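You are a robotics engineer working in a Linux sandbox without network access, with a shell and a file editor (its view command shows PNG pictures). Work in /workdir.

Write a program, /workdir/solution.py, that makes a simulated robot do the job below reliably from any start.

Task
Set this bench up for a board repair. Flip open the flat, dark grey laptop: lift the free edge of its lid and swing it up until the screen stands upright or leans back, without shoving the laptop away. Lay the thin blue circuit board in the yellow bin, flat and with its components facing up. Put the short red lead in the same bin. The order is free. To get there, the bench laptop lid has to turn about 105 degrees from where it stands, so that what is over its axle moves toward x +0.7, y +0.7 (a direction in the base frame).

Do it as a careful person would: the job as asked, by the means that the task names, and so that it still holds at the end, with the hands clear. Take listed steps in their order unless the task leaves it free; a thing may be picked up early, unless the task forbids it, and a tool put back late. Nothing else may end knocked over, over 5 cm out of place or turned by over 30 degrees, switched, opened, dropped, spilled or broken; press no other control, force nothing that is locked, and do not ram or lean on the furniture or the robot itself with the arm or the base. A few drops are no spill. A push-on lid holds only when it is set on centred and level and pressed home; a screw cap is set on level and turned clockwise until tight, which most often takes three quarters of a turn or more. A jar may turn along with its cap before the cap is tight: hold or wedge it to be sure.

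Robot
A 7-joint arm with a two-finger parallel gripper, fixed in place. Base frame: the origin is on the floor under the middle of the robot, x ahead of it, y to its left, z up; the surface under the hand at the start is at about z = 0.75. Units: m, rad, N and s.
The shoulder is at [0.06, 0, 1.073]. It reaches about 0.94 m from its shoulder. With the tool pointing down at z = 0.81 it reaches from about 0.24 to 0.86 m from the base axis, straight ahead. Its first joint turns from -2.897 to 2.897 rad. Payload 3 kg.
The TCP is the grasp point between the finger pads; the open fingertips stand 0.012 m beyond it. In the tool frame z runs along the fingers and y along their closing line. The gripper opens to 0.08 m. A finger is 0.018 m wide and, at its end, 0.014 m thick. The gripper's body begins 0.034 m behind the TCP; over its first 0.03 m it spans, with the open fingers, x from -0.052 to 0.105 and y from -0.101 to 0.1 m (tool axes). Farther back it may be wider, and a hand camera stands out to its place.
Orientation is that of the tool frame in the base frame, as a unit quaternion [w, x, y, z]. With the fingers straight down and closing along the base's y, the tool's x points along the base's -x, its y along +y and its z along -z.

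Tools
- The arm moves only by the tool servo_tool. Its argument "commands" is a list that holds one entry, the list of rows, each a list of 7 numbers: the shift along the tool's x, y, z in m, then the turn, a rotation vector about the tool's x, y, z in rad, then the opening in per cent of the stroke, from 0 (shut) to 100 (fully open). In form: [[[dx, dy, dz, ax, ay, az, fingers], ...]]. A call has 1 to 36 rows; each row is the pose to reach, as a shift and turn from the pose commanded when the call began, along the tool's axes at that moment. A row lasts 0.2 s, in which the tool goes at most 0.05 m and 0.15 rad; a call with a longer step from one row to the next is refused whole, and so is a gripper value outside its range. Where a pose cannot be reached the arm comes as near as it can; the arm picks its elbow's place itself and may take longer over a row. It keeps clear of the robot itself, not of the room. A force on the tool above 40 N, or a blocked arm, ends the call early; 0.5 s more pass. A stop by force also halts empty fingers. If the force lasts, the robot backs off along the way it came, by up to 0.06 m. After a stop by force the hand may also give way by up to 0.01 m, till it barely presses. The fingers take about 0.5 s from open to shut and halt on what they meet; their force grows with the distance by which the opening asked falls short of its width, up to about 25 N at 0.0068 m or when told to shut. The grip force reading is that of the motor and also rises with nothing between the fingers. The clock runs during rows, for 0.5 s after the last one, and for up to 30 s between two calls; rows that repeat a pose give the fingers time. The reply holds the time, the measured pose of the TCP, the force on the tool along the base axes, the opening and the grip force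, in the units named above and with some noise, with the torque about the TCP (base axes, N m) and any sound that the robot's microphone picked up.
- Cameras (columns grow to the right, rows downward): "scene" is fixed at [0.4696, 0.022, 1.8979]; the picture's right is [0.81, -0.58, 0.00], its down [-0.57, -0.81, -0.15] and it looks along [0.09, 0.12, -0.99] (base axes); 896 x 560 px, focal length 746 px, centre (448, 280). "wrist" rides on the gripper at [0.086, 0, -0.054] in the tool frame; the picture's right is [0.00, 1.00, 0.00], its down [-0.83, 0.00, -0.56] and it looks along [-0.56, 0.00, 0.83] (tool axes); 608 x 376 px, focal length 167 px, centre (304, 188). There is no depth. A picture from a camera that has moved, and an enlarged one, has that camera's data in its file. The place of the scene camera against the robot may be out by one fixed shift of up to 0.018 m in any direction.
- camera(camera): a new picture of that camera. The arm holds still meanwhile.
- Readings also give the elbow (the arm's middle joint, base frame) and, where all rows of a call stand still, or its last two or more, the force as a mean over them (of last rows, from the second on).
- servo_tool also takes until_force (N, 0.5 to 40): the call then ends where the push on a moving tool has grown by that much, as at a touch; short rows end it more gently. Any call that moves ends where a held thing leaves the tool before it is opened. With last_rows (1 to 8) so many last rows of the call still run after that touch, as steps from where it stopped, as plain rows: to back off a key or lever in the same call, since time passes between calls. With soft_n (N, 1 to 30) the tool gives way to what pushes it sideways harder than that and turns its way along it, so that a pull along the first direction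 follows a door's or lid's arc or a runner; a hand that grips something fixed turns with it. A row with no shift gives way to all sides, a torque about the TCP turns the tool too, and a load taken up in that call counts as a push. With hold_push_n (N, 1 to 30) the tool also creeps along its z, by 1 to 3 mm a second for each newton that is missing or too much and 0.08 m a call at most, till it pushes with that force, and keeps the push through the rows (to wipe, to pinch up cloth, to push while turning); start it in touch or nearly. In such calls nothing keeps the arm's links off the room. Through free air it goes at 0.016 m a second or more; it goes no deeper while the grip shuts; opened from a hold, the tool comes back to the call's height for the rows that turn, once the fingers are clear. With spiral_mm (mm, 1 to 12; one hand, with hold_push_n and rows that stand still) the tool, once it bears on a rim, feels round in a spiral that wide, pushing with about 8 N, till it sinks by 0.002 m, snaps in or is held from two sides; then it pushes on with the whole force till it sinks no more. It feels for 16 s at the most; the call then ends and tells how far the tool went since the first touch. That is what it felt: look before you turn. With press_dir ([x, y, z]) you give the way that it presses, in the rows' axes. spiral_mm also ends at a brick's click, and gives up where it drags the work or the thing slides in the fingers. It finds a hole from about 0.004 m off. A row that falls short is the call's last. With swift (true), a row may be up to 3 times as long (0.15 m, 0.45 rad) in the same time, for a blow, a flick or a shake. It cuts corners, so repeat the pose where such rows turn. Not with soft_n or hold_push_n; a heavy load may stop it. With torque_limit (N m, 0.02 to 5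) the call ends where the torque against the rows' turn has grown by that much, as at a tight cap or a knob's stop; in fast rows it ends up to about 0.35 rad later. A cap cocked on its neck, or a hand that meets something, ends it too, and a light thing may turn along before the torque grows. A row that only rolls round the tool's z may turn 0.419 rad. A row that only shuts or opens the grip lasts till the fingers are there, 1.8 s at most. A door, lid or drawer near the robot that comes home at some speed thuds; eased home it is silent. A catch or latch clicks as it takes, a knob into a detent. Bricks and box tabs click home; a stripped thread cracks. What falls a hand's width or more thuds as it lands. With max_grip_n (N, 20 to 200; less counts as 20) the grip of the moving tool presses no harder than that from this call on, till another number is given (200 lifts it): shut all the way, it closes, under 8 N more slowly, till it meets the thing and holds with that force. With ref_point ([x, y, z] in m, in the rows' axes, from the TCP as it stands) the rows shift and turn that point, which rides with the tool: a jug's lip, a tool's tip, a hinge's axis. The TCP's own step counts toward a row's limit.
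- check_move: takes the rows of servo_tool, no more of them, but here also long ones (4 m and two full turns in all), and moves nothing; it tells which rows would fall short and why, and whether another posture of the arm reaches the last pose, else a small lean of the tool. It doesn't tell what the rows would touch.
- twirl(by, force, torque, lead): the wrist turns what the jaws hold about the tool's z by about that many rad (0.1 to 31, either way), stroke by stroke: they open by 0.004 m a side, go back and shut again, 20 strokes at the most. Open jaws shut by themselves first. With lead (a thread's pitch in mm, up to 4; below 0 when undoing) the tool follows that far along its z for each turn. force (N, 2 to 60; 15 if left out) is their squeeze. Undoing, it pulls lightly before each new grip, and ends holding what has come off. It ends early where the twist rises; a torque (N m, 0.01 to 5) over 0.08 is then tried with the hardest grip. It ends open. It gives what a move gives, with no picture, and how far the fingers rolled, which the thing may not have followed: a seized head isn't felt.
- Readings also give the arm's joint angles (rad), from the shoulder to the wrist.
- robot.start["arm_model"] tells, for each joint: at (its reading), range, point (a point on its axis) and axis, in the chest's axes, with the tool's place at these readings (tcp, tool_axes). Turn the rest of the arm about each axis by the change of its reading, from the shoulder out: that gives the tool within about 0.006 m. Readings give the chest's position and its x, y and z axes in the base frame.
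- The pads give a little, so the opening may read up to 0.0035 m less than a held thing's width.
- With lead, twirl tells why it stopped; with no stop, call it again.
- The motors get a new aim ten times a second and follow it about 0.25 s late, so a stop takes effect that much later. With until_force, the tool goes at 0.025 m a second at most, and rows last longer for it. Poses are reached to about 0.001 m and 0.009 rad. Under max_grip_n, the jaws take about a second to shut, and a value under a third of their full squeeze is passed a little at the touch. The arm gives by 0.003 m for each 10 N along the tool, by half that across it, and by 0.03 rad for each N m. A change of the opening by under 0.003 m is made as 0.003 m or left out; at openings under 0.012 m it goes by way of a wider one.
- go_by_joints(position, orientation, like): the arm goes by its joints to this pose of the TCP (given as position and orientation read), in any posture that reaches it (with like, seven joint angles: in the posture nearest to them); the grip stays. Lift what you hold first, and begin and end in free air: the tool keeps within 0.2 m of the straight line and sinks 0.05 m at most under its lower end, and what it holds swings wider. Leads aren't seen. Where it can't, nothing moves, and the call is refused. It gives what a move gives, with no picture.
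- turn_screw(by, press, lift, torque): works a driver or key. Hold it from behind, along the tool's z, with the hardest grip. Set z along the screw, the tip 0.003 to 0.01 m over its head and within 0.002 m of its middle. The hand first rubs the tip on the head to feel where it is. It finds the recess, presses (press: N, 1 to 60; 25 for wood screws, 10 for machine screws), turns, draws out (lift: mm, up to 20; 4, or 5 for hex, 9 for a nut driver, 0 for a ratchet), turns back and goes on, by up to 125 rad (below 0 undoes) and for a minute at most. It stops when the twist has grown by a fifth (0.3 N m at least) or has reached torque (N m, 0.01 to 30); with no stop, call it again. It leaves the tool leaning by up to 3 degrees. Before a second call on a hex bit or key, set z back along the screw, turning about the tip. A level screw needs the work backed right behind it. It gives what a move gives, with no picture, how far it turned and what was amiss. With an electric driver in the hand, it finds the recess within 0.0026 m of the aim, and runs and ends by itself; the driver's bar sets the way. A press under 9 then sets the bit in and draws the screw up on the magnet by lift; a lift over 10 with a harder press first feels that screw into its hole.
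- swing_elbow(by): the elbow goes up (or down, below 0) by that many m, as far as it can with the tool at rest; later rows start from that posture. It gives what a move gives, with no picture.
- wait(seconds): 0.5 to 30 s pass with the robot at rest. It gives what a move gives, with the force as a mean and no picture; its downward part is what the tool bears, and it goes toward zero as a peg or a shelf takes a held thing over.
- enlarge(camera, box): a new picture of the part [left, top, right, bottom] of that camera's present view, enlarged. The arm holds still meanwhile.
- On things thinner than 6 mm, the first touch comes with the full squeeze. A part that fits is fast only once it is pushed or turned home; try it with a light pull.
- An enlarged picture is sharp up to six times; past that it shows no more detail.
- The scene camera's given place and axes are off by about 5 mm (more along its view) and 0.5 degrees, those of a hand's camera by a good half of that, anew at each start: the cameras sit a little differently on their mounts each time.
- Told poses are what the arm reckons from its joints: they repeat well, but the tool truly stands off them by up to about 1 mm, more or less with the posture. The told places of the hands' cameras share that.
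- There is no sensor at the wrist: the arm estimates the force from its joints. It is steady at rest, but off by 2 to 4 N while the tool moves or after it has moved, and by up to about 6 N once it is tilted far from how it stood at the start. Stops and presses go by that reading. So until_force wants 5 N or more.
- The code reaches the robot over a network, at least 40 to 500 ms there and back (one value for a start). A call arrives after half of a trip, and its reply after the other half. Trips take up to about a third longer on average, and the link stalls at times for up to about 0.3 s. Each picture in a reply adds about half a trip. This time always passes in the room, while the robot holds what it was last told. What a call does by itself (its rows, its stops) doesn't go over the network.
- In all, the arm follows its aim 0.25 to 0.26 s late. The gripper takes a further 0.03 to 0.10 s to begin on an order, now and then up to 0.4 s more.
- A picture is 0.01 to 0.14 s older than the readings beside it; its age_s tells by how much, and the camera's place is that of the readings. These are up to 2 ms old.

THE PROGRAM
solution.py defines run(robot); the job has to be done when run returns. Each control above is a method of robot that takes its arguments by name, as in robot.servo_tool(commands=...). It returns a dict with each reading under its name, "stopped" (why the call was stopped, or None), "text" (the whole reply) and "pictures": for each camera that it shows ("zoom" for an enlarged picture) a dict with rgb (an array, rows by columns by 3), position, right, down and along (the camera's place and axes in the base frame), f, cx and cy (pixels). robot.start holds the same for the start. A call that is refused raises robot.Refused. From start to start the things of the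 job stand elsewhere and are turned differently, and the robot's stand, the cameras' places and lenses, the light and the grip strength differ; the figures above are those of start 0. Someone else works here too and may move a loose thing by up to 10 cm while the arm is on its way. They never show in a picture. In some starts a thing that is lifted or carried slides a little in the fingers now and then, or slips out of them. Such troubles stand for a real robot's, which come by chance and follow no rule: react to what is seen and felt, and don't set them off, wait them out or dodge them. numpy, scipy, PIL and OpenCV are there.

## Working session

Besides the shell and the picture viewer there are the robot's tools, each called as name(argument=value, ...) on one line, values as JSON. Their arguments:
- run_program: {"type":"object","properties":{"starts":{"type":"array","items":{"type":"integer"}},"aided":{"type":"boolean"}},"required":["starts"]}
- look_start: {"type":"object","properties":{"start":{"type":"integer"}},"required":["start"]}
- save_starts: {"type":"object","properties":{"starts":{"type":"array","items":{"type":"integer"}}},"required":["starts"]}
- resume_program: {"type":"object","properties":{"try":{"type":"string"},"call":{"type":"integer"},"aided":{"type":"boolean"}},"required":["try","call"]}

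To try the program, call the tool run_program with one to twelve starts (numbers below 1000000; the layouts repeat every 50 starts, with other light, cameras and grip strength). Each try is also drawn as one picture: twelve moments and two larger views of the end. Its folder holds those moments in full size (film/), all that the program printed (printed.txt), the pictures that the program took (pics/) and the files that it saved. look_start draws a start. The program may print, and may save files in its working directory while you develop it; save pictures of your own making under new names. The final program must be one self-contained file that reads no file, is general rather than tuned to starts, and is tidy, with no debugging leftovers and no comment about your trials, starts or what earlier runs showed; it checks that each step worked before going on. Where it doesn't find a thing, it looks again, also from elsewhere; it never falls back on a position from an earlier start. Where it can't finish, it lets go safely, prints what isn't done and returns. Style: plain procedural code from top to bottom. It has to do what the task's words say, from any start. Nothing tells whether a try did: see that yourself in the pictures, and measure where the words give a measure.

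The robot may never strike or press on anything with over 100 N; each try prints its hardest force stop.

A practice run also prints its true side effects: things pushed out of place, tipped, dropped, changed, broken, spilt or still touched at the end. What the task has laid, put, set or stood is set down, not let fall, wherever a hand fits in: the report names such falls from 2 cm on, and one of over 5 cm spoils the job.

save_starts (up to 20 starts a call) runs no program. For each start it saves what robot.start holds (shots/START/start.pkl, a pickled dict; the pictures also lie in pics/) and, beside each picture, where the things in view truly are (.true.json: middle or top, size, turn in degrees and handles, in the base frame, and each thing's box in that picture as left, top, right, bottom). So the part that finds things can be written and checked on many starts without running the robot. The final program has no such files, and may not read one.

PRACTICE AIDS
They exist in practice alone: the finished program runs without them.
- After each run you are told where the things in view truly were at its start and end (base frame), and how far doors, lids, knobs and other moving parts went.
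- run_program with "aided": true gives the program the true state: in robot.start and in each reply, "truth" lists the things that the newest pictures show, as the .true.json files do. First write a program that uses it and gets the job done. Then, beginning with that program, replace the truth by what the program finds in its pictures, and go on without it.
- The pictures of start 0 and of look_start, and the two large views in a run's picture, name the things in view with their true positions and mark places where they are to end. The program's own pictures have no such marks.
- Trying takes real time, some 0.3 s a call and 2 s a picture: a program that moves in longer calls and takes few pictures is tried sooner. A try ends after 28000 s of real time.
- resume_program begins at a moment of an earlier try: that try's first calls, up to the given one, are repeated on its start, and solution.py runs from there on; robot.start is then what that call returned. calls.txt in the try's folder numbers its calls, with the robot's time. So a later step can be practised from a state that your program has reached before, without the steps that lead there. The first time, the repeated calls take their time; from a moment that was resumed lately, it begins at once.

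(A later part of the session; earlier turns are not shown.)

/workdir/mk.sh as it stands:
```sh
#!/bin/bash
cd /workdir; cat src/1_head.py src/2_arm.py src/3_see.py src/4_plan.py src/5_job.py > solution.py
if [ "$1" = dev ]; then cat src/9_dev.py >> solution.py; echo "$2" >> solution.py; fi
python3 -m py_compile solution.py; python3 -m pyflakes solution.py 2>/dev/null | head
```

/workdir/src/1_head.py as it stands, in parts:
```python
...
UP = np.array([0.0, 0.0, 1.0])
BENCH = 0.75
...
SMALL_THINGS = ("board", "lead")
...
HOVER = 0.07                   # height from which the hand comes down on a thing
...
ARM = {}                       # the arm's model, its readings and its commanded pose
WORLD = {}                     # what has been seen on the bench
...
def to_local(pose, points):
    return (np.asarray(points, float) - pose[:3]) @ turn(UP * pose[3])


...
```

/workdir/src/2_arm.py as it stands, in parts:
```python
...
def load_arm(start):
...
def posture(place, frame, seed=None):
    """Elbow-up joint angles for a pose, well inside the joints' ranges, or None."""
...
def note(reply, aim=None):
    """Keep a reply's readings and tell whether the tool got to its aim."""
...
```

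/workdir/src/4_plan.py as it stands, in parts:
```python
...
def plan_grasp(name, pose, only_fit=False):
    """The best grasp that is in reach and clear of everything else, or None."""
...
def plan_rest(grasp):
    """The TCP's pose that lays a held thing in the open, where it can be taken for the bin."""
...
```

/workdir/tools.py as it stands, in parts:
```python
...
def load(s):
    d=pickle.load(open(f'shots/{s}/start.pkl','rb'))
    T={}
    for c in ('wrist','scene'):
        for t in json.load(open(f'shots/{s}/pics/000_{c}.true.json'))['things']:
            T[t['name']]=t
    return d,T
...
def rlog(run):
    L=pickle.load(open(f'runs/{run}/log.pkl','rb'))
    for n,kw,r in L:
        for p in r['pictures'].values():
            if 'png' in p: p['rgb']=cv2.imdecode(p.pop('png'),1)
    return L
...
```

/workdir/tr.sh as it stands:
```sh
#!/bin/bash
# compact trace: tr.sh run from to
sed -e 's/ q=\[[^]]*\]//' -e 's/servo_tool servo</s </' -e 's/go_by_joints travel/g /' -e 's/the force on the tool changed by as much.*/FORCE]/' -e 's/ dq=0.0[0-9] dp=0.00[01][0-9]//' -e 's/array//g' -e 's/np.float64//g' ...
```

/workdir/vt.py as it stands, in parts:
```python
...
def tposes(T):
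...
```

```bash
cd /workdir && ./tr.sh 025_start29 0 75; ls runs/023_start29 runs/023_start29/pics; cut -c1-260 runs/023_start29/calls.txt | tail -30
```

```text
1 camera look<survey<work
   # calibrate [ 0.0038 -0.0003 -0.0027] 0.74 (0.4s)
   # locate bin True err -1.0 2.7 -0.4 share 0.99 z=0.39 (1.1s)
2 g <look_at<survey t=3.9 p=[0.4956, 0.2636, 1.0496] F=[-2.0, 0.3, 1.6] op=0.0799
3 camera look<look_at<survey
   # calibrate [ 0.0033 -0.     -0.0029] 0.88 (0.3s)
   # locate bin True err -1.1 0.8 0.2 share 0.99 z=0.30 (1.0s)
   # locate laptop True err -3.5 -1.3 0.1 share 0.95 z=0.30 (0.2s)
   # locate board True err 1.9 2.7 -0.1 share 0.77 z=0.30 (0.3s)
   # locate lead True err -2.0 1.3 -0.1 share 1.00 z=0.30 (0.7s)
   # find_clutter edge [0.398  0.1628 0.75   0.7898] [(([ 0.172, -0.792]), ([ 0.364, -0.472])), (([0.36 , 0.372]), ([0.496, 0.552])), (([0.412, 0.568]), ([0.496, 0.72 ]))] (0.0s)
4 g <look_at<find<stow t=8.4 p=[0.4331, 0.1895, 0.9702] F=[-0.9, 0.6, 0.7] op=0.0799
5 camera look<look_at<find<stow
   # calibrate [ 0.0033 -0.     -0.003 ] 0.90 (0.3s)
   # locate bin True err -1.0 1.5 0.4 share 0.99 z=0.22 (1.0s)
   # locate board True err 1.1 2.0 0.3 share 0.83 z=0.22 (0.3s)
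   # plan_grasp board {'place': ([0.5066, 0.2047, 0.7642]), 'opening': (0.022), 'fit': True} [ 0.0698 -0.0008 -0.9976] (0.0s)
6 s <set_grip<hover_over<stow t=12.0 p=[0.4332, 0.1898, 0.9702] F=[-0.9, 0.4, 0.6] op=0.0223
7 g <hover_over<stow t=16.1 p=[0.5067, 0.2045, 0.8343] F=[-2.2, -1.1, 1.4] op=0.0223
8 camera look<hover_over<stow
   # locate board True err -0.7 -0.6 -0.5 share 0.83 z=0.08 (0.2s)
   # plan_grasp board {'place': ([0.5265, 0.1513, 0.7642]), 'opening': (0.022), 'fit': True} [ 0.0698 -0.0005 -0.9976] (0.0s)
9 g <hover_over<stow t=17.6 p=[0.526, 0.151, 0.8343] F=[-0.5, 1.8, 0.1] op=0.0223
10 camera look<hover_over<stow
   # locate board True err -1.0 -0.5 -0.3 share 0.84 z=0.08 (0.2s)
11 s <move<hover_over<stow t=19.4 p=[0.5263, 0.1515, 0.7837] F=[-1.2, 0.6, 1.6] op=0.0223
12 camera look<hover_over<stow
   # settle board err -0.4 -0.4 -0.2 share 0.88 gap 1.5
13 s <move<pick_up<stow t=21.2 p=[0.526, 0.1514, 0.7694] F=[-1.5, -1.1, 1.2] op=0.0223
14 s <feel<pick_up<stow t=23.3 p=[0.5261, 0.1517, 0.766] F=[-1.9, -0.7, 3.4] op=0.0223 [stopped: stopped in row 7: FORCE]
15 s <move<pick_up<stow t=24.2 p=[0.526, 0.1517, 0.7661] F=[-1.7, -0.5, 2.6] op=0.0223
16 s <set_grip<pick_up<stow t=25.6 p=[0.526, 0.1517, 0.7661] F=[-2.1, -0.6, 2.0] op=0.0071
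17 s <move<pick_up<stow t=27.5 p=[0.5265, 0.1512, 0.8338] F=[-1.6, 0.2, -1.4] op=0.0071
18 camera look<pick_up<stow
   # check_hold ok True fit (([ 0.0139, -0.001 ,  0.0001]), (0.7851239669421488)) load centre [-0.0319 -0.028   0.0112] true [-0.0314 -0.0285  0.0076] tilt 0 (0.1s)
   # plan_set_down [-0.028  -0.0325  0.0367] [ 0.     -0.2756 -0.9613] (2.4s)
19 g <approach_bin<lay_in_bin<stow t=32.8 p=[0.5277, 0.2049, 0.8684] F=[-0.6, -1.6, 0.3] op=0.0071
20 camera look<approach_bin<lay_in_bin<stow
   # check_hold ok True fit (([ 0.0031, -0.0012,  0.0001]), (0.7933884297520661)) load centre [-0.0319 -0.028   0.0112] true [-0.0316 -0.0288  0.007 ] tilt 12 (0.1s)
   # settle bin err 1.7 -0.4 0.1 share 0.29 gap 3.5
   # plan_set_down [-0.028  -0.0325  0.0367] [ 0.     -0.2756 -0.9613] (2.4s)
21 s <move<travel<lay_in_bin t=36.4 p=[0.5293, 0.2063, 0.868] F=[-1.3, -0.1, 0.7] op=0.0071
22 s <move<lay_in_bin<stow t=39.7 p=[0.644, 0.3581, 0.8023] F=[-0.2, -0.8, 0.9] op=0.0071
23 s <lay_in_bin<stow t=41.2 p=[0.6435, 0.3579, 0.7871] F=[-0.9, 0.3, 2.4] op=0.0071
24 s <set_grip<let_go<lay_in_bin t=42.7 p=[0.6434, 0.3577, 0.7866] F=[-1.2, 0.1, 2.2] op=0.0172
25 s <move<lay_in_bin<stow t=44.3 p=[0.6434, 0.3578, 0.858] F=[-1.0, 0.7, -0.4] op=0.0172
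26 s <move<lay_in_bin<stow t=46.4 p=[0.5287, 0.2058, 0.8676] F=[-0.3, 1.4, 0.9] op=0.0172
27 s <set_grip<let_go<stow t=48.1 p=[0.5292, 0.2061, 0.8677] F=[-1.3, 1.0, 0.5] op=0.0799
28 g <look_at<find<stow t=49.2 p=[0.5281, 0.2067, 0.8973] F=[-1.2, 0.1, -0.8] op=0.0799
29 g <look_at<find<stow t=52.0 p=[0.6173, 0.3952, 0.9706] F=[-2.1, -1.0, -0.2] op=0.0799
30 camera look<look_at<find<stow
   # calibrate [ 0.0031  0.0002 -0.0032] 0.90 (0.3s)
   # locate bin True err 3.1 1.8 -0.4 share 0.85 z=0.22 (1.0s)
   # locate board True err 0.3 1.2 0.1 share 0.99 z=0.22 (0.3s)
31 g <look_at<find<stow t=56.1 p=[0.838, 0.0461, 0.9701] F=[-2.0, 0.1, 0.1] op=0.0799
32 camera look<look_at<find<stow
   # calibrate [ 0.0033 -0.0005 -0.0028] 0.90 (0.3s)
   # locate lead True err -0.4 1.1 -0.4 share 0.95 z=0.22 (0.4s)
   # plan_grasp lead {'place': ([0.8313, 0.0731, 0.7637]), 'opening': (0.024), 'fit': False} [ 0.2132  0.0717 -0.9744] (0.5s)
33 s <set_grip<hover_over<stow t=59.3 p=[0.8375, 0.0468, 0.9697] F=[-1.6, 0.0, 0.3] op=0.0242
34 g <hover_over<stow t=63.8 p=[0.8316, 0.0734, 0.8336] F=[-1.7, 0.3, 0.4] op=0.0242
35 camera look<hover_over<stow
   # locate lead True err -1.3 -1.2 -0.3 share 0.87 z=0.08 (0.3s)
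   # plan_grasp lead {'place': ([0.8315, 0.0755, 0.7626]), 'opening': (0.028375665614882195), 'fit': False} [ 0.0693  0.0081 -0.9976] (0.4s)
36 s <set_grip<hover_over<stow t=66.2 p=[0.8316, 0.0734, 0.8335] F=[-1.7, 0.9, 1.3] op=0.0281
37 g <hover_over<stow t=67.5 p=[0.8316, 0.0762, 0.8326] F=[-1.0, 0.0, 1.1] op=0.0281
38 camera look<hover_over<stow
   # locate lead True err -0.9 -1.0 -0.2 share 0.84 z=0.08 (0.3s)
39 s <move<hover_over<stow t=69.4 p=[0.8317, 0.0754, 0.7823] F=[-1.4, 0.4, 1.0] op=0.0281
40 camera look<hover_over<stow
   # settle lead err -0.9 -1.2 -0.2 share 0.74 gap 0.5
41 s <move<pick_up<stow t=71.3 p=[0.8316, 0.0757, 0.7678] F=[-0.4, 0.2, 0.8] op=0.0281
42 s <feel<pick_up<stow t=73.7 p=[0.8313, 0.0756, 0.7632] F=[-1.0, 0.2, 2.8] op=0.0281 [stopped: stopped in row 9: FORCE]
43 s <move<pick_up<stow t=74.5 p=[0.8314, 0.0756, 0.7632] F=[-0.6, 0.3, 2.3] op=0.0281
44 s <set_grip<pick_up<stow t=76.0 p=[0.8314, 0.0756, 0.7632] F=[-0.5, 0.4, 2.4] op=0.0056
45 s <move<pick_up<stow t=77.9 p=[0.8316, 0.0755, 0.8324] F=[0.0, 0.5, -0.9] op=0.0056
46 camera look<pick_up<stow
   # check_hold ok False fit None load centre [0.0493 0.     0.0111] true [0.0501 0.0004 0.0108] tilt 1 (0.0s)
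   # plan_set_down None None (0.0s)
47 g <lay_on_bench<stow t=80.4 p=[0.687, 0.0748, 0.8327] F=[0.1, 0.1, -0.1] op=0.0056
48 s <move<lay_on_bench<stow t=82.1 p=[0.6875, 0.0742, 0.7677] F=[-1.2, 0.7, 1.4] op=0.0056
49 s <feel<lay_on_bench<stow t=84.2 p=[0.6871, 0.0748, 0.7629] F=[-0.4, 0.9, 4.2] op=0.0056
50 s <set_grip<let_go<lay_on_bench t=85.6 p=[0.6872, 0.0745, 0.7629] F=[-0.2, 0.1, 4.6] op=0.0286
51 s <move<lay_on_bench<stow t=87.1 p=[0.6869, 0.0748, 0.833] F=[-0.6, -0.4, -0.7] op=0.0286
52 s <set_grip<let_go<stow t=89.0 p=[0.6872, 0.075, 0.8331] F=[-0.6, -0.3, -0.9] op=0.0799
53 g <look_at<find<stow t=93.1 p=[0.694, 0.0381, 0.97] F=[-0.8, 0.4, 0.4] op=0.0799
54 camera look<look_at<find<stow
   # calibrate [ 0.0034  0.0002 -0.0026] 0.91 (0.3s)
   # locate lead True err -0.1 1.4 -0.5 share 0.94 z=0.22 (0.4s)
   # plan_grasp lead {'place': ([0.6976, 0.0741, 0.7626]), 'opening': (0.024), 'fit': np.True_} [-0.0693 -0.0079 -0.9976] (0.0s)
55 s <set_grip<hover_over<stow t=95.7 p=[0.6941, 0.0381, 0.97] F=[-1.1, 0.5, 0.5] op=0.0235
56 g <hover_over<stow t=97.6 p=[0.6979, 0.0741, 0.8329] F=[-1.3, 0.8, -0.4] op=0.0235
57 camera look<hover_over<stow
   # locate lead True err -0.7 -0.4 -0.3 share 0.83 z=0.08 (0.3s)
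   # plan_grasp lead {'place': ([0.6979, 0.0758, 0.7626]), 'opening': (0.024), 'fit': np.True_} [-0.0693 -0.0081 -0.9976] (0.0s)
58 s <move<travel<hover_over t=99.1 p=[0.698, 0.0756, 0.8327] F=[-1.4, -0.3, 0.2] op=0.0235
59 camera look<hover_over<stow
   # locate lead True err -1.0 -0.5 -0.3 share 0.84 z=0.08 (0.3s)
60 s <move<hover_over<stow t=101.0 p=[0.6984, 0.0757, 0.7831] F=[-1.4, 0.9, 0.4] op=0.0235
61 camera look<hover_over<stow
   # settle lead err -1.5 -0.8 -0.2 share 0.78 gap 1.0
62 s <move<pick_up<stow t=102.8 p=[0.6976, 0.0756, 0.7675] F=[-1.2, 0.7, 1.1] op=0.0235
63 s <feel<pick_up<stow t=105.1 p=[0.6976, 0.0753, 0.763] F=[-2.4, -1.0, 2.0] op=0.0235 [stopped: stopped in row 8: FORCE]
64 s <move<pick_up<stow t=106.0 p=[0.6977, 0.0753, 0.763] F=[-1.7, -1.0, 2.0] op=0.0235
65 s <set_grip<pick_up<stow t=107.9 p=[0.6977, 0.0753, 0.763] F=[-1.7, -0.9, 1.9] op=0.0057
66 s <move<pick_up<stow t=109.8 p=[0.6979, 0.0759, 0.8325] F=[-1.1, 0.1, -0.5] op=0.0057
67 camera look<pick_up<stow
   # check_hold ok True fit (([ 0.0732,  0.0036, -0.0004]), (0.7551867219917012)) load centre [-0.0404  0.      0.0048] true [-0.0408 -0.0008  0.0057] tilt 0 (0.1s)
   # plan_set_down [-0.069   0.0381  0.0366] [ 0.      0.2419 -0.9703] (1.4s)
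68 g <approach_bin<lay_in_bin<stow t=113.8 p=[0.4874, 0.2753, 0.8757] F=[-0.9, 0.1, -0.1] op=0.0057
69 camera look<approach_bin<lay_in_bin<stow
   # check_hold ok True fit (([ 0.0706,  0.0043, -0.0001]), (0.7551867219917012)) load centre [-0.0404  0.      0.0048] true [-0.0415 -0.0005  0.0047] tilt 10 (0.1s)
   # settle bin err 1.0 1.6 -0.0 share 0.36 gap 2.5
   # plan_set_down [-0.069   0.0381  0.0366] [-0.      0.2419 -0.9703] (1.4s)
70 s <move<travel<lay_in_bin t=116.4 p=[0.4876, 0.2721, 0.8753] F=[-1.8, 1.3, -0.8] op=0.0057
71 s <move<lay_in_bin<stow t=119.3 p=[0.5604, 0.3688, 0.8021] F=[-1.7, -0.1, 1.4] op=0.0057
72 s <lay_in_bin<stow t=120.8 p=[0.5602, 0.3684, 0.7868] F=[-2.3, 0.9, 0.6] op=0.0057
73 s <set_grip<let_go<lay_in_bin t=122.2 p=[0.5601, 0.3684, 0.7868] F=[-2.4, 0.8, 0.8] op=0.0158
74 s <move<lay_in_bin<stow t=124.1 p=[0.5604, 0.3692, 0.8648] F=[-2.5, 0.0, -0.8] op=0.0158
75 s <move<lay_in_bin<stow t=125.8 p=[0.4871, 0.2719, 0.8745] F=[-0.9, 1.0, -0.2] op=0.0158
runs/023_start29:
calls.txt
film
film.png
pics
printed.txt
solution.py

runs/023_start29/pics:
000_scene.json
000_scene.png
000_wrist.json
000_wrist.png
001_wrist.json
001_wrist.png
003_wrist.json
003_wrist.png
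006_wrist.json
006_wrist.png
010_wrist.json
010_wrist.png
012_wrist.json
012_wrist.png
014_wrist.json
014_wrist.png
022_wrist.json
022_wrist.png
026_wrist.json
026_wrist.png
039_wrist.json
039_wrist.png
041_wrist.json
041_wrist.png
045_wrist.json
045_wrist.png
048_wrist.json
048_wrist.png
055_wrist.json
055_wrist.png
20 32.9 s go_by_joints
21 33.0 s camera
22 36.4 s servo_tool
23 39.6 s servo_tool
24 41.1 s servo_tool
25 42.6 s servo_tool
26 44.2 s servo_tool
27 46.5 s servo_tool
28 48.1 s servo_tool
29 49.2 s go_by_joints
30 52.0 s go_by_joints
31 52.2 s camera
32 56.4 s go_by_joints
33 56.6 s camera
34 60.2 s servo_tool
35 64.8 s go_by_joints
36 64.9 s camera
37 66.6 s servo_tool
38 66.8 s camera
39 68.5 s servo_tool
40 70.9 s servo_tool
41 71.8 s servo_tool
42 73.2 s servo_tool
43 75.1 s servo_tool
44 75.3 s camera
45 76.3 s servo_tool
46 77.2 s servo_tool
47 83.2 s servo_tool
48 84.6 s servo_tool
49 86.5 s servo_tool
```

```bash
cd /workdir && cat runs/023_start29/pics/055_wrist.json; cat > t25.py <<'EOF'
from vt import *
import vt, json
L=rlog('025_start29'); load_arm(L[0][2]); print(ARM['range'])
c=json.load(open('runs/023_start29/pics/055_wrist.json'))
lap=np.array([0.315,0.491,BENCH,np.pi/4]); edge=np.array([0.398,0.1628,0.75,0.7898])
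rng=np.random.default_rng(0)
for i in range(12):
    WORLD.clear()
    WORLD.update(laptop=lap,edge=edge,bin=np.array([0.633,0.399,BENCH,np.radians(53)]),lead=np.array([0.878,0.09,BENCH,np.radians(19)])+rng.normal(size=4)*[.002,.002,0,.01],lid=0,missed=[],clutter=[(edge,np.array([0.172,-0.792,0]),np.array([0.364,-0.472,0.045]))])
    ARM.update(held=None,load=np.zeros((0,3)))
    g=plan_grasp('lead',WORLD['lead'])
    p,f=g['place']+HOVER*UP,g['frame']; ARM.update(held=g,load=g['load'],place=p,frame=f,joints=posture(p,f))
    p,f,rest=plan_rest(g); print(g['frame'][:,2],ARM['joints'],'->',p,posture(p+HOVER*UP,f,ARM['joints']),posture(p+HOVER*UP,f))
EOF
python3 t25.py
```

```text
{"position": [0.898, 0.0946, 0.9055], "right": [0.3203, -0.9473, 0.0005], "down": [-0.8838, -0.2985, 0.3604], "along": [-0.3413, -0.1158, -0.9328], "f": 166.6, "cx": 304.0, "cy": 188.0, "age_s": 0.047}[[-2.8623  2.8623]
 [-1.7279  1.7279]
 [-2.8623  2.8623]
 [ 0.1047  3.0369]
 [-2.8623  2.8623]
 [-0.576   3.1241]
 [-3.6477  2.0769]]
[ 0.2126  0.0735 -0.9744] [ 0.0884  0.9005  0.      1.3822  0.0911  0.6406 -3.453 ] -> [0.69   0.0922 0.7637] [ 0.1417  0.5479  0.      2.0302 -0.2531  0.3656 -2.505 ] [ 0.1414  0.5478  0.      2.0306 -0.2537  0.365  -2.5046]
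[ 0.212   0.0752 -0.9744] [ 0.0891  0.8969  0.      1.3888  0.0942  0.6382 -3.4632] -> [0.6899 0.0918 0.7637] [ 0.141   0.5474  0.      2.0317 -0.249   0.3634 -2.5176] [ 0.1406  0.5473  0.      2.032  -0.2496  0.3628 -2.5172]
[ 0.2127  0.0733 -0.9744] [ 0.0857  0.8943  0.      1.3938  0.0925  0.6354 -3.4564] -> [0.69   0.0922 0.7637] [ 0.1418  0.548   0.      2.0301 -0.2534  0.3657 -2.504 ] [ 0.1414  0.5478  0.      2.0305 -0.254   0.3651 -2.5036]
[ 0.0661  0.0222 -0.9976] [ 0.0927  0.9596  0.      1.2256  0.0206  0.8886 -3.3857] -> [0.6908 0.0631 0.7626] [ 0.0977  0.568   0.      1.9453  0.0295  0.5606 -3.3927] [ 0.0976  0.5682  0.      1.9448  0.0295  0.5609 -3.3927]
[ 0.2119  0.0755 -0.9744] [ 0.0873  0.8965  0.      1.3894  0.0953  0.6382 -3.4668] -> [0.6899 0.0918 0.7637] [ 0.1409  0.5474  0.      2.0318 -0.2486  0.3632 -2.519 ] [ 0.1405  0.5472  0.      2.0322 -0.2492  0.3626 -2.5187]
[ 0.0692  0.0087 -0.9976] [ 0.0981  0.9782  0.      1.1917  0.0024  0.9019 -3.1702] -> [0.6886 0.0728 0.7626] [ 0.1148  0.5648  0.      1.9518  0.0013  0.5554 -3.1531] [ 0.1148  0.5651  0.      1.9512  0.0013  0.5557 -3.1531]
[ 0.2134  0.0713 -0.9744] [ 0.0897  0.9052  0.      1.3737  0.0865  0.6437 -3.4379] -> [0.6901 0.0927 0.7637] [ 0.1426  0.5485  0.      2.0284 -0.2579  0.3682 -2.4897] [ 0.1423  0.5484  0.      2.0288 -0.2586  0.3676 -2.4893]
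[ 0.0693  0.0083 -0.9976] [ 0.0956  0.9742  0.      1.1991  0.0021  0.8986 -3.1669] -> [0.6886 0.073  0.7626] [ 0.1153  0.5647  0.      1.9519  0.0005  0.5553 -3.1463] [ 0.1153  0.5651  0.      1.9512  0.0005  0.5557 -3.1463]
[ 0.2124  0.074  -0.9744] [ 0.09    0.8991  0.      1.3848  0.0915  0.6395 -3.4543] -> [0.69   0.0921 0.7637] [ 0.1415  0.5478  0.      2.0307 -0.2519  0.3649 -2.5087] [ 0.1411  0.5476  0.      2.031  -0.2525  0.3643 -2.5083]
[ 0.2116  0.0764 -0.9744] [ 0.0874  0.8962  0.      1.3899  0.0968  0.6383 -3.4724] -> [0.6898 0.0915 0.7637] [ 0.1405  0.5471  0.      2.0326 -0.2464  0.362  -2.5258] [ 0.1401  0.547   0.      2.033  -0.2469  0.3614 -2.5255]
[ 0.0658  0.0232 -0.9976] [ 0.0958  0.9705  0.      1.2054  0.0215  0.8981 -3.3981] -> [0.6911 0.0624 0.7626] [ 0.0964  0.5684  0.      1.9444  0.0315  0.5613 -3.4109] [ 0.0964  0.5687  0.      1.9439  0.0315  0.5617 -3.4108]
[ 0.2112  0.0774 -0.9744] [ 0.0861  0.9026  0.      1.3778  0.0982  0.6444 -3.4789] -> [0.6898 0.0913 0.7637] [ 0.1401  0.5468  0.      2.0334 -0.244   0.3609 -2.5329] [ 0.1397  0.5467  0.      2.0338 -0.2446  0.3603 -2.5326]
```

```bash
cd /workdir && cat > t26.py <<'EOF'
from vt import *
import vt, json
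L=rlog('025_start29'); load_arm(L[0][2])
lap=np.array([0.315,0.491,BENCH,np.pi/4]); edge=np.array([0.398,0.1628,0.75,0.7898])
rng=np.random.default_rng(0)
for i in range(60):
    WORLD.clear()
    e=edge+rng.normal(size=4)*[.003,.003,0,.006]
    WORLD.update(laptop=lap,edge=e,bin=np.array([0.633,0.399,BENCH,np.radians(53)])+rng.normal(size=4)*[.002,.002,0,.01],lead=np.array([0.878,0.09,BENCH,np.radians(19)])+rng.normal(size=4)*[.002,.002,0,.01],lid=0,missed=[],clutter=[(e,np.array([0.172,-0.792,0]),np.array([0.364,-0.472,0.045]))])
    ARM.update(held=None,load=np.zeros((0,3)))
    g=plan_grasp('lead',WORLD['lead'])
    p,f=g['place']+HOVER*UP,g['frame']; ARM.update(held=g,load=g['load'],place=p,frame=f,joints=posture(p,f))
    p,f,rest=plan_rest(g); a,b=posture(p+HOVER*UP,f,ARM['joints']),posture(p+HOVER*UP,f)
    if b is None: print(g['frame'][:,2],ARM['joints'],'->',p,a,b)
EOF
python3 t26.py; cut -c1-260 runs/023_start29/calls.txt | head -22; cat tools.py | head -60
```

```text
1 0.1 s camera
2 3.7 s go_by_joints
3 3.8 s camera
4 7.8 s go_by_joints
5 8.0 s camera
6 11.3 s servo_tool
7 15.3 s go_by_joints
8 15.4 s camera
9 16.7 s servo_tool
10 16.8 s camera
11 18.5 s servo_tool
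12 18.7 s camera
13 20.3 s servo_tool
14 22.6 s servo_tool
15 23.5 s servo_tool
16 25.0 s servo_tool
17 26.8 s servo_tool
18 27.2 s camera
19 30.6 s go_by_joints
20 32.9 s go_by_joints
21 33.0 s camera
22 36.4 s servo_tool
import pickle, json, numpy as np, cv2
def load(s):
    d=pickle.load(open(f'shots/{s}/start.pkl','rb'))
    T={}
    for c in ('wrist','scene'):
        for t in json.load(open(f'shots/{s}/pics/000_{c}.true.json'))['things']:
            T[t['name']]=t
    return d,T
def sheet(ims,cols,path,scale=1.0,labels=None):
    out=[]
    for i,im in enumerate(ims):
        im=cv2.resize(np.ascontiguousarray(im),None,fx=scale,fy=scale,interpolation=cv2.INTER_AREA)
        if labels: cv2.putText(im,str(labels[i]),(5,20),0,0.7,(255,0,255),2)
        out.append(im)
    h=max(o.shape[0] for o in out); w=max(o.shape[1] for o in out)
    rows=(len(out)+cols-1)//cols
    S=np.zeros((rows*h,cols*w,3),np.uint8)
    for i,o in enumerate(out):
        S[(i//cols)*h:(i//cols)*h+o.shape[0],(i%cols)*w:(i%cols)*w+o.shape[1]]=o
    cv2.imwrite(path,S[:,:,::-1])
def proj(pic,P):
    d=np.array(P,float)-pic['position']; z=d@pic['along']
    return np.stack([pic['cx']+pic['f']*(d@pic['right'])/z, pic['cy']+pic['f']*(d@pic['down'])/z],-1)
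def ray(pic,x,y):
    d=np.array(pic['along'])+(x-pic['cx'])/pic['f']*np.array(pic['right'])+(y-pic['cy'])/pic['f']*np.array(pic['down']); return d/np.linalg.norm(d)
def onz(pic,x,y,z):
    d=ray(pic,x,y); return pic['position']+d*(z-pic['position'][2])/d[2]
def tri(obs):
    A=np.zeros((3,3));b=np.zeros(3)
    for pic,x,y in obs:
        d=ray(pic,x,y);M=np.eye(3)-np.outer(d,d);A+=M;b+=M@pic['position']
    P=np.linalg.solve(A,b)
    return P,[np.round(proj(pic,P)-[x,y],1) for pic,x,y in obs]
def crop(im,box,k):
    x0,y0,x1,y1=box; o=cv2.resize(np.ascontiguousarray(im[y0:y1,x0:x1]),None,fx=k,fy=k,interpolation=cv2.INTER_CUBIC)
    st=20
    for x in range(-(-x0//st)*st,x1,st):
        cv2.line(o,(int((x-x0)*k),0),(int((x-x0)*k),8),(255,0,0),1); cv2.putText(o,str(x),(int((x-x0)*k)-10,20),0,0.35,(255,0,0),1)
        for y in range(-(-y0//st)*st,y1,st): cv2.circle(o,(int((x-x0)*k),int((y-y0)*k)),1,(255,0,0),-1)
    for y in range(-(-y0//st)*st,y1,st): cv2.putText(o,str(y),(2,int((y-y0)*k)+4),0,0.35,(255,0,0),1)
    return o
np.set_printoptions(precision=4,suppress=True,linewidth=160)
def ortho(pic,o,e1,e2,r1,r2,res):
    a=np.arange(r1[0],r1[1],res); b=np.arange(r2[0],r2[1],res)
    P=o+a[:,None,None]*e1+b[None,:,None]*e2
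    xy=proj(pic,P).astype(np.float32)-0.5
    xy[((P-pic['position'])@pic['along'])<0.01]=-10
    return cv2.remap(pic['rgb'],xy[...,0],xy[...,1],cv2.INTER_LINEAR)
def lapframe(T):
    lid=T['bench laptop lid']; c=np.array(lid['centre']); u=np.array(lid['pivot'])-c; u[2]=0
    a=round(np.arctan2(u[1],u[0])/(np.pi/4))*np.pi/4; u=np.array([np.cos(a),np.sin(a),0]); c[2]=0.75
    return c,u,np.array([-u[1],u[0],0])
def rpic(path):
    p={k:(np.array(v) if isinstance(v,list) else v) for k,v in json.load(open(path[:-4]+'.json')).items()}; p['rgb']=np.ascontiguousarray(cv2.imread(path)[:,:,::-1]); return p
def rlog(run):
    L=pickle.load(open(f'runs/{run}/log.pkl','rb'))
    for n,kw,r in L:
        for p in r['pictures'].values():
            if 'png' in p: p['rgb']=cv2.imdecode(p.pop('png'),1)
    return L
```

```bash
cd /workdir && cat > solution.py <<'EOF'
import pickle
def run(robot):
    print({k:v for k,v in robot.start.items() if k in ('position','orientation','joint angles','opening')})
    pickle.dump(robot.start, open('s.pkl','wb'))
    raise SystemError("probe only")
EOF
```

```text
(no output)
```

resume_program(try="023_start29", call=43)

```text
start 29: the program crashed; ended at 75 s after 0 calls; force stops 0; side effects: splice is still touched; picture: runs/026_start29/film.png
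truly, at the start (base frame, m): bench laptop lid middle [0.315, 0.491, 0.774], turned to -0.0 degrees (shut 0.0, open 125.0); motor driver board middle [0.477, 0.235, 0.756], turned 179.0 degrees; yellow parts bin 901 top [0.633, 0.399, 0.754], turned -37.0 degrees; red spliced lead middle [0.878, 0.09, 0.755], turned -161.0 degrees; yellow parts bin middle [0.633, 0.399, 0.81], turned -37.0 degrees
truly, at the end (base frame, m): bench laptop lid middle [0.315, 0.491, 0.774], turned to -0.0 degrees (shut 0.0, open 125.0); motor driver board middle [0.639, 0.397, 0.76], turned 143.0 degrees; yellow parts bin 901 top [0.633, 0.399, 0.754], turned -37.0 degrees; red spliced lead middle [0.879, 0.089, 0.825], turned -161.0 degrees; heat sink middle [0.939, -0.052, 0.766], turned -49.0 degrees; heat sink middle [0.978, -0.018, 0.766], turned -54.0 degrees; heat sink middle [0.98, -0.097, 0.766], turned -50.0 degrees; black antistatic tray middle [1.001, -0.082, 0.762], turned -48.0 degrees; heat sink middle [1.02, -0.066, 0.766], turned -48.0 degrees; yellow parts bin middle [0.633, 0.399, 0.81], turned -37.0 degrees; blue parts bin middle [1.079, 0.278, 1.11], turned -44.0 degrees
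truly, parts that move: bench laptop lid turns from 0 (shut) to 125 (open) degrees: -0 at the start, -0 to -0 on the way, -0 at the end
{'position': [0.8307, 0.073, 0.8337], 'orientation': [-0.018, 0.98, 0.161, 0.113], 'opening': 0.0055, 'joint angles': [0.054, 0.899, 0.045, 1.386, 0.035, 0.637, -3.414]}
Traceback (most recent call last):
  File "solution.py", line 5, in run
    raise SystemError("probe only")
SystemError: probe only
```

```bash
cd /workdir && ./mk.sh && cat > t26.py <<'EOF'
from vt import *
import vt, json
L=rlog('025_start29'); load_arm(L[0][2])
S=pickle.load(open('runs/026_start29/s.pkl','rb'))
lap=np.array([0.315,0.491,BENCH,np.pi/4]); edge=np.array([0.398,0.1628,0.75,0.7898])
rng=np.random.default_rng(0)
for i in range(12):
    WORLD.clear()
    e=edge+rng.normal(size=4)*[.003,.003,0,.006]
    WORLD.update(laptop=lap,edge=e,bin=np.array([0.633,0.399,BENCH,np.radians(53)])+rng.normal(size=4)*[.002,.002,0,.01],lead=np.array([0.878,0.09,BENCH,np.radians(19)])+rng.normal(size=4)*[.002,.002,0,.01],lid=0,missed=[],clutter=[(e,np.array([0.172,-0.792,0]),np.array([0.364,-0.472,0.045]))])
    ARM.update(held=None,load=np.zeros((0,3)))
    g=plan_grasp('lead',WORLD['lead'])
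    if g['frame'][0,2]<0.2: continue
    note(S); ARM.update(held=g,load=g['load'])
    p,f,rest=plan_rest(g); a,b=posture(p+HOVER*UP,f,ARM['joints']),posture(p+HOVER*UP,f)
    print(ARM['joints'],'->',p,a,b)
EOF
python3 t26.py
```

```text
[ 0.054  0.899  0.045  1.386  0.035  0.637 -3.414] -> [0.6902 0.0637 0.7637] [ 0.0556  0.5391  0.045   2.058   0.0954  0.326  -3.469 ] None
[ 0.054  0.899  0.045  1.386  0.035  0.637 -3.414] -> [0.6845 0.088  0.7637] [ 0.0876  0.5362  0.045   2.0513 -0.3121  0.36   -2.471 ] [ 0.1349  0.5349  0.      2.0547 -0.2567  0.3528 -2.5095]
[ 0.054  0.899  0.045  1.386  0.035  0.637 -3.414] -> [0.6871 0.0886 0.7637] [ 0.0886  0.5419  0.045   2.0412 -0.3078  0.364  -2.4781] [ 0.1357  0.5406  0.      2.0445 -0.2522  0.3569 -2.5166]
[ 0.054  0.899  0.045  1.386  0.035  0.637 -3.414] -> [0.6861 0.091  0.7637] [ 0.0924  0.5405  0.045   2.0434 -0.3106  0.3637 -2.471 ] [ 0.1395  0.5391  0.      2.0468 -0.2552  0.3566 -2.5094]
[ 0.054  0.899  0.045  1.386  0.035  0.637 -3.414] -> [0.6913 0.0635 0.7637] [ 0.0551  0.5414  0.045   2.0536  0.0963  0.3283 -3.4726] None
[ 0.054  0.899  0.045  1.386  0.035  0.637 -3.414] -> [0.6939 0.0333 0.7637] [ 0.0043  0.5412  0.045   2.0577 -0.0131  0.3172 -3.2148] [ 0.0537  0.5407  0.      2.0575  0.0515  0.3176 -3.2605]
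```

```bash
cd /workdir
cat mkworlds.py; cat t11.py; python3 - <<'EOF'
from vt import *
Ws=pickle.load(open('worlds.pkl','rb'))
for s,W in Ws.items():
    e=W['edge']; d,T=load(s); load_arm(d)
    b=to_local(e,W['bin'][:3])
    f=lambda n: (np.r_[(to_local(e,W[n][:3])-[0,b[1],0])[:2],np.degrees((W[n][3]-e[3]+np.pi)%(2*np.pi)-np.pi)].round(2) if n in W else None)
    print(s,round(np.degrees(e[3])),(to_local(e,ARM['point'][0])-[0,b[1],0]).round(2),f('bin'),f('laptop'),f('board'),f('lead'))
EOF
```

```text
from vt import *
Ws={}
for s in range(30):
    d,T=load(s); load_arm(d); WORLD.clear(); W=tposes(T)
    raw=d['pictures']['wrist']; calibrate(raw); find_edge(develop(raw),W['bin'])
    W['edge']=WORLD['edge']; W['clutter']=[(W['laptop'],np.array([0,-1.075,0]),np.array([0.19,-0.76,0.045]))]
    Ws[s]=W; print(s,list(W),to_local(W['laptop'],W['edge'][:3]),[to_local(W['edge'],W[n][:3])[:2] for n in ('board','lead') if n in W],to_local(W['edge'],ARM['point'][0]))
pickle.dump(Ws,open('worlds.pkl','wb'))
from vt import *
import sys
Ws=pickle.load(open('worlds.pkl','rb'))
def put(p,f,op):
    ARM.update(place=p,frame=f,joints=posture(p,f),opening=op)
def route(p,f):
    t=time.time()
    try: r=plan_route(posture(p,f))
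    except Setback: return 'NOROUTE'
    return 'z %s dq7 %.1f'%([round(float(forward(q)[0][2]-BENCH),2) for q in r],r[-1][6]-ARM['joints'][6])
for s,W in list(Ws.items())[int(sys.argv[1])::2]:
    d,T=load(s); load_arm(d); WORLD.clear(); WORLD.update(W,missed=[]); out=[]
    for n in SMALL_THINGS:
        ARM.update(held=None); g=plan_grasp(n,WORLD[n]); o=n
        if g is None: out.append('NOGRASP'); continue
        if not g['fit']:
            ARM.update(held=g,load=g['load']); put(g['place']+HOVER*UP,g['frame'],g['width'])
            p,f,rest=plan_rest(g); o+=' w%.3f rest '%g['width']+route(p+HOVER*UP,f); WORLD[n]=rest; ARM['held']=None; put(p,f,0); g=plan_grasp(n,rest)
        ARM.update(held=g,load=g['load']); put(g['place']+HOVER*UP,g['frame'],g['width']); t=time.time(); way=plan_set_down(min(STROKE,g['width']+0.009)); o+=' set %.1fs '%(time.time()-t)+route(*way[0])
        p,f=way[2]; c=p+f@g['load'].mean(0); WORLD[n]=np.r_[c[:2],BENCH+BIN_FLOOR,bearing(f[:,0])]; out.append(o+' c %s tcp %s'%(to_local(W['bin'],c).round(3),to_local(W['bin'],p).round(3)))
    print(s,' | '.join(out))
0 45 [-0.31  0.24  0.32] [0.33 0.   8.05] [0.17 0.29 0.05] [ 0.07 -0.   20.05] [  0.31  -0.39 176.05]
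1 45 [-0.31  0.27  0.32] [0.33 0.   7.78] [ 0.17  0.29 -0.22] [ 0.15 -0.26 -7.22] [ 0.1  -0.47 57.78]
2 0 [-0.34  0.25  0.32] [0.39 0.   8.19] [0.23 0.29 0.19] [ 0.05 -0.13 -5.81] [   0.35   -0.27 -106.81]
3 45 [-0.36  0.21  0.32] [0.37 0.   8.05] [0.21 0.29 0.05] [ 0.07 -0.13 77.05] [  0.43  -0.22 -22.95]
4 90 [-0.45  0.28  0.32] [0.33 0.   8.3 ] [0.17 0.29 0.3 ] [  0.08  -0.01 132.3 ] [  0.22  -0.2  -60.7 ]
5 45 [-0.35  0.19  0.32] [0.34 0.   8.27] [0.17 0.29 0.27] [   0.07   -0.08 -137.73] [  0.23  -0.25 121.27]
6 45 [-0.36  0.3   0.32] [0.33 0.   8.04] [0.17 0.29 0.04] [   0.12    0.05 -169.96] [ 0.31 -0.22 77.04]
7 45 [-0.35  0.16  0.32] [0.28 0.   7.54] [ 0.13  0.29 -0.46] [   0.05   -0.17 -153.46] [  0.12  -0.31 -54.46]
8 0 [-0.34  0.41  0.32] [0.34 0.   8.5 ] [0.17 0.29 0.5 ] [   0.19   -0.26 -109.5 ] [ 0.04 -0.25 75.5 ]
9 45 [-0.31  0.11  0.32] [0.33 0.   7.99] [ 0.17  0.29 -0.01] [  0.04  -0.05 169.99] [   0.17   -0.05 -101.01]
10 45 [-0.36  0.21  0.32] [0.3  0.   8.18] [0.14 0.29 0.18] [  0.09  -0.11 134.18] [  0.12  -0.28 -38.82]
11 45 [-0.35  0.44  0.32] [0.34 0.   8.27] [0.17 0.29 0.27] [ 0.05  0.03 83.27] [  0.25  -0.19 -43.73]
12 45 [-0.31  0.21  0.32] [0.33 0.   8.1 ] [0.17 0.29 0.1 ] [  0.27  -0.2  -81.9 ] [  0.18  -0.22 109.1 ]
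13 45 [-0.41  0.13  0.32] [0.33 0.   7.83] [ 0.17  0.29 -0.17] [ 0.05 -0.09 42.83] [  0.09  -0.23 -20.17]
14 45 [-0.36  0.26  0.32] [0.32 0.   7.74] [ 0.17  0.29 -0.26] [ 0.12 -0.07 70.74] [ 0.06 -0.37 50.74]
15 45 [-0.35  0.36  0.32] [0.34 0.   7.66] [ 0.18  0.29 -0.34] [  0.06  -0.01 -19.34] [  0.3   -0.17 -30.34]
16 45 [-0.41  0.31  0.32] [0.33 0.   8.17] [0.17 0.29 0.17] [  0.06  -0.07 163.17] [   0.26   -0.17 -132.83]
17 45 [-0.4   0.12  0.32] [0.34 0.   7.93] [ 0.18  0.29 -0.07] [   0.07   -0.1  -118.07] [   0.13   -0.21 -153.07]
18 45 [-0.35  0.26  0.32] [0.28 0.   7.53] [ 0.13  0.29 -0.47] [ 0.09  0.04 34.53] [ 0.07 -0.41 95.53]
19 1 [-0.38  0.19  0.32] [0.34 0.   7.49] [ 0.18  0.29 -0.51] [   0.13   -0.07 -133.51] [  0.21  -0.38 -68.51]
20 45 [-0.35  0.15  0.32] [0.3  0.   8.47] [0.14 0.29 0.47] [  0.13  -0.2  123.47] [  0.28  -0.28 -10.53]
21 45 [-0.3   0.16  0.32] [0.28 0.   7.88] [ 0.12  0.29 -0.12] [   0.25   -0.18 -177.12] [ 0.29 -0.28 31.88]
22 45 [-0.41  0.21  0.32] [0.27 0.   8.14] [0.11 0.29 0.14] [  0.13  -0.17 -29.86] [  0.29  -0.31 -34.86]
23 45 [-0.3   0.16  0.32] [0.34 0.   8.38] [0.17 0.29 0.38] [  0.09   0.02 168.38] [ 0.06 -0.34 60.38]
24 45 [-0.3   0.3   0.32] [0.34 0.   8.11] [0.18 0.29 0.11] [ 0.13 -0.09 51.11] [  0.07  -0.47 -26.89]
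25 45 [-0.35  0.26  0.32] [0.3  0.   7.98] [ 0.14  0.29 -0.02] [   0.24   -0.15 -173.02] [   0.27   -0.34 -163.02]
26 45 [-0.31  0.21  0.32] [0.27 0.   8.14] [0.11 0.29 0.14] [   0.07   -0.02 -119.86] [   0.11   -0.16 -146.86]
27 45 [-0.35  0.39  0.32] [0.34 0.   7.76] [ 0.18  0.29 -0.24] [ 0.06  0.04 54.76] [  0.14  -0.16 106.76]
28 45 [-0.36  0.26  0.32] [0.28 0.   8.03] [0.12 0.29 0.03] [  0.07  -0.08 136.03] [  0.25  -0.2  141.03]
29 45 [-0.35  0.13  0.32] [0.33 0.   7.78] [ 0.17  0.29 -0.22] [  0.11  -0.   133.78] [  0.29  -0.39 153.78]
```

```bash
cd /workdir && python3 - <<'EOF'
from vt import *
import glob,collections
C=collections.Counter(); N=0
for f in sorted(glob.glob('runs/0[12]*/log.pkl')):
    L=pickle.load(open(f,'rb')); last={}; out=[]; touched=set(); N+=1; op=0.08; place=None
    for i,(n,kw,r) in enumerate(L):
        if 'opening' in r:
            op=r['opening']; place=np.array(r['position'])
            for k in SMALL_THINGS:
                if k in last and np.linalg.norm(last[k][:3]-place)<0.07 and place[2]<0.768: touched.add(k)
        W=tposes(r.get('truth'))
        for k in ('board','lead','bin','laptop'):
            if k in W:
                if k in last and k not in touched and np.linalg.norm(W[k][:2]-last[k][:2])>0.01:
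                    out.append((k,i,(W[k]-last[k])[[0,1,3]].round(2).tolist())); C[k]+=1
                last[k]=W[k]
    if out: print(f.split('/')[1],out)
print(N,C)
EOF
```

```text
012_start8 [('board', 15, [-0.1, 0.0, 0.0]), ('board', 16, [0.01, 0.2, 0.0])]
013_start6 [('board', 16, [0.04, -0.04, 0.0]), ('board', 18, [-0.04, 0.04, 0.0]), ('board', 20, [0.04, -0.04, 0.0]), ('board', 22, [-0.04, 0.04, 0.0]), ('board', 24, [0.04, -0.04, 0.0]), ('board', 26, [-0.04, 0.04, 0.0])]
014_start4 [('board', 7, [0.05, -0.01, -0.02])]
015_start17 [('board', 11, [0.06, 0.04, 0.03])]
016_start0 [('lead', 49, [-0.06, 0.01, -0.03])]
016_start15 [('lead', 50, [-0.05, -0.04, 0.0])]
016_start3 [('lead', 52, [-0.04, -0.04, -0.02])]
016_start8 [('lead', 83, [0.02, 0.06, 0.0])]
018_start63 [('board', 11, [0.06, 0.04, 0.02])]
019_start56 [('board', 7, [0.02, -0.02, -0.02]), ('board', 8, [0.03, -0.02, -0.02]), ('board', 9, [0.02, -0.02, 0.02])]
019_start66 [('board', 9, [-0.01, 0.07, 0.02])]
020_start105 [('board', 9, [0.06, -0.03, -0.02]), ('board', 10, [0.02, -0.01, -0.02])]
020_start107 [('board', 9, [0.02, 0.05, 0.0])]
021_start119 [('board', 17, [0.01, 0.01, 0.03])]
025_start29 [('board', 7, [0.02, -0.05, 0.02]), ('board', 8, [0.0, -0.01, 0.0])]
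85 Counter({'board': 21, 'lead': 4})
```

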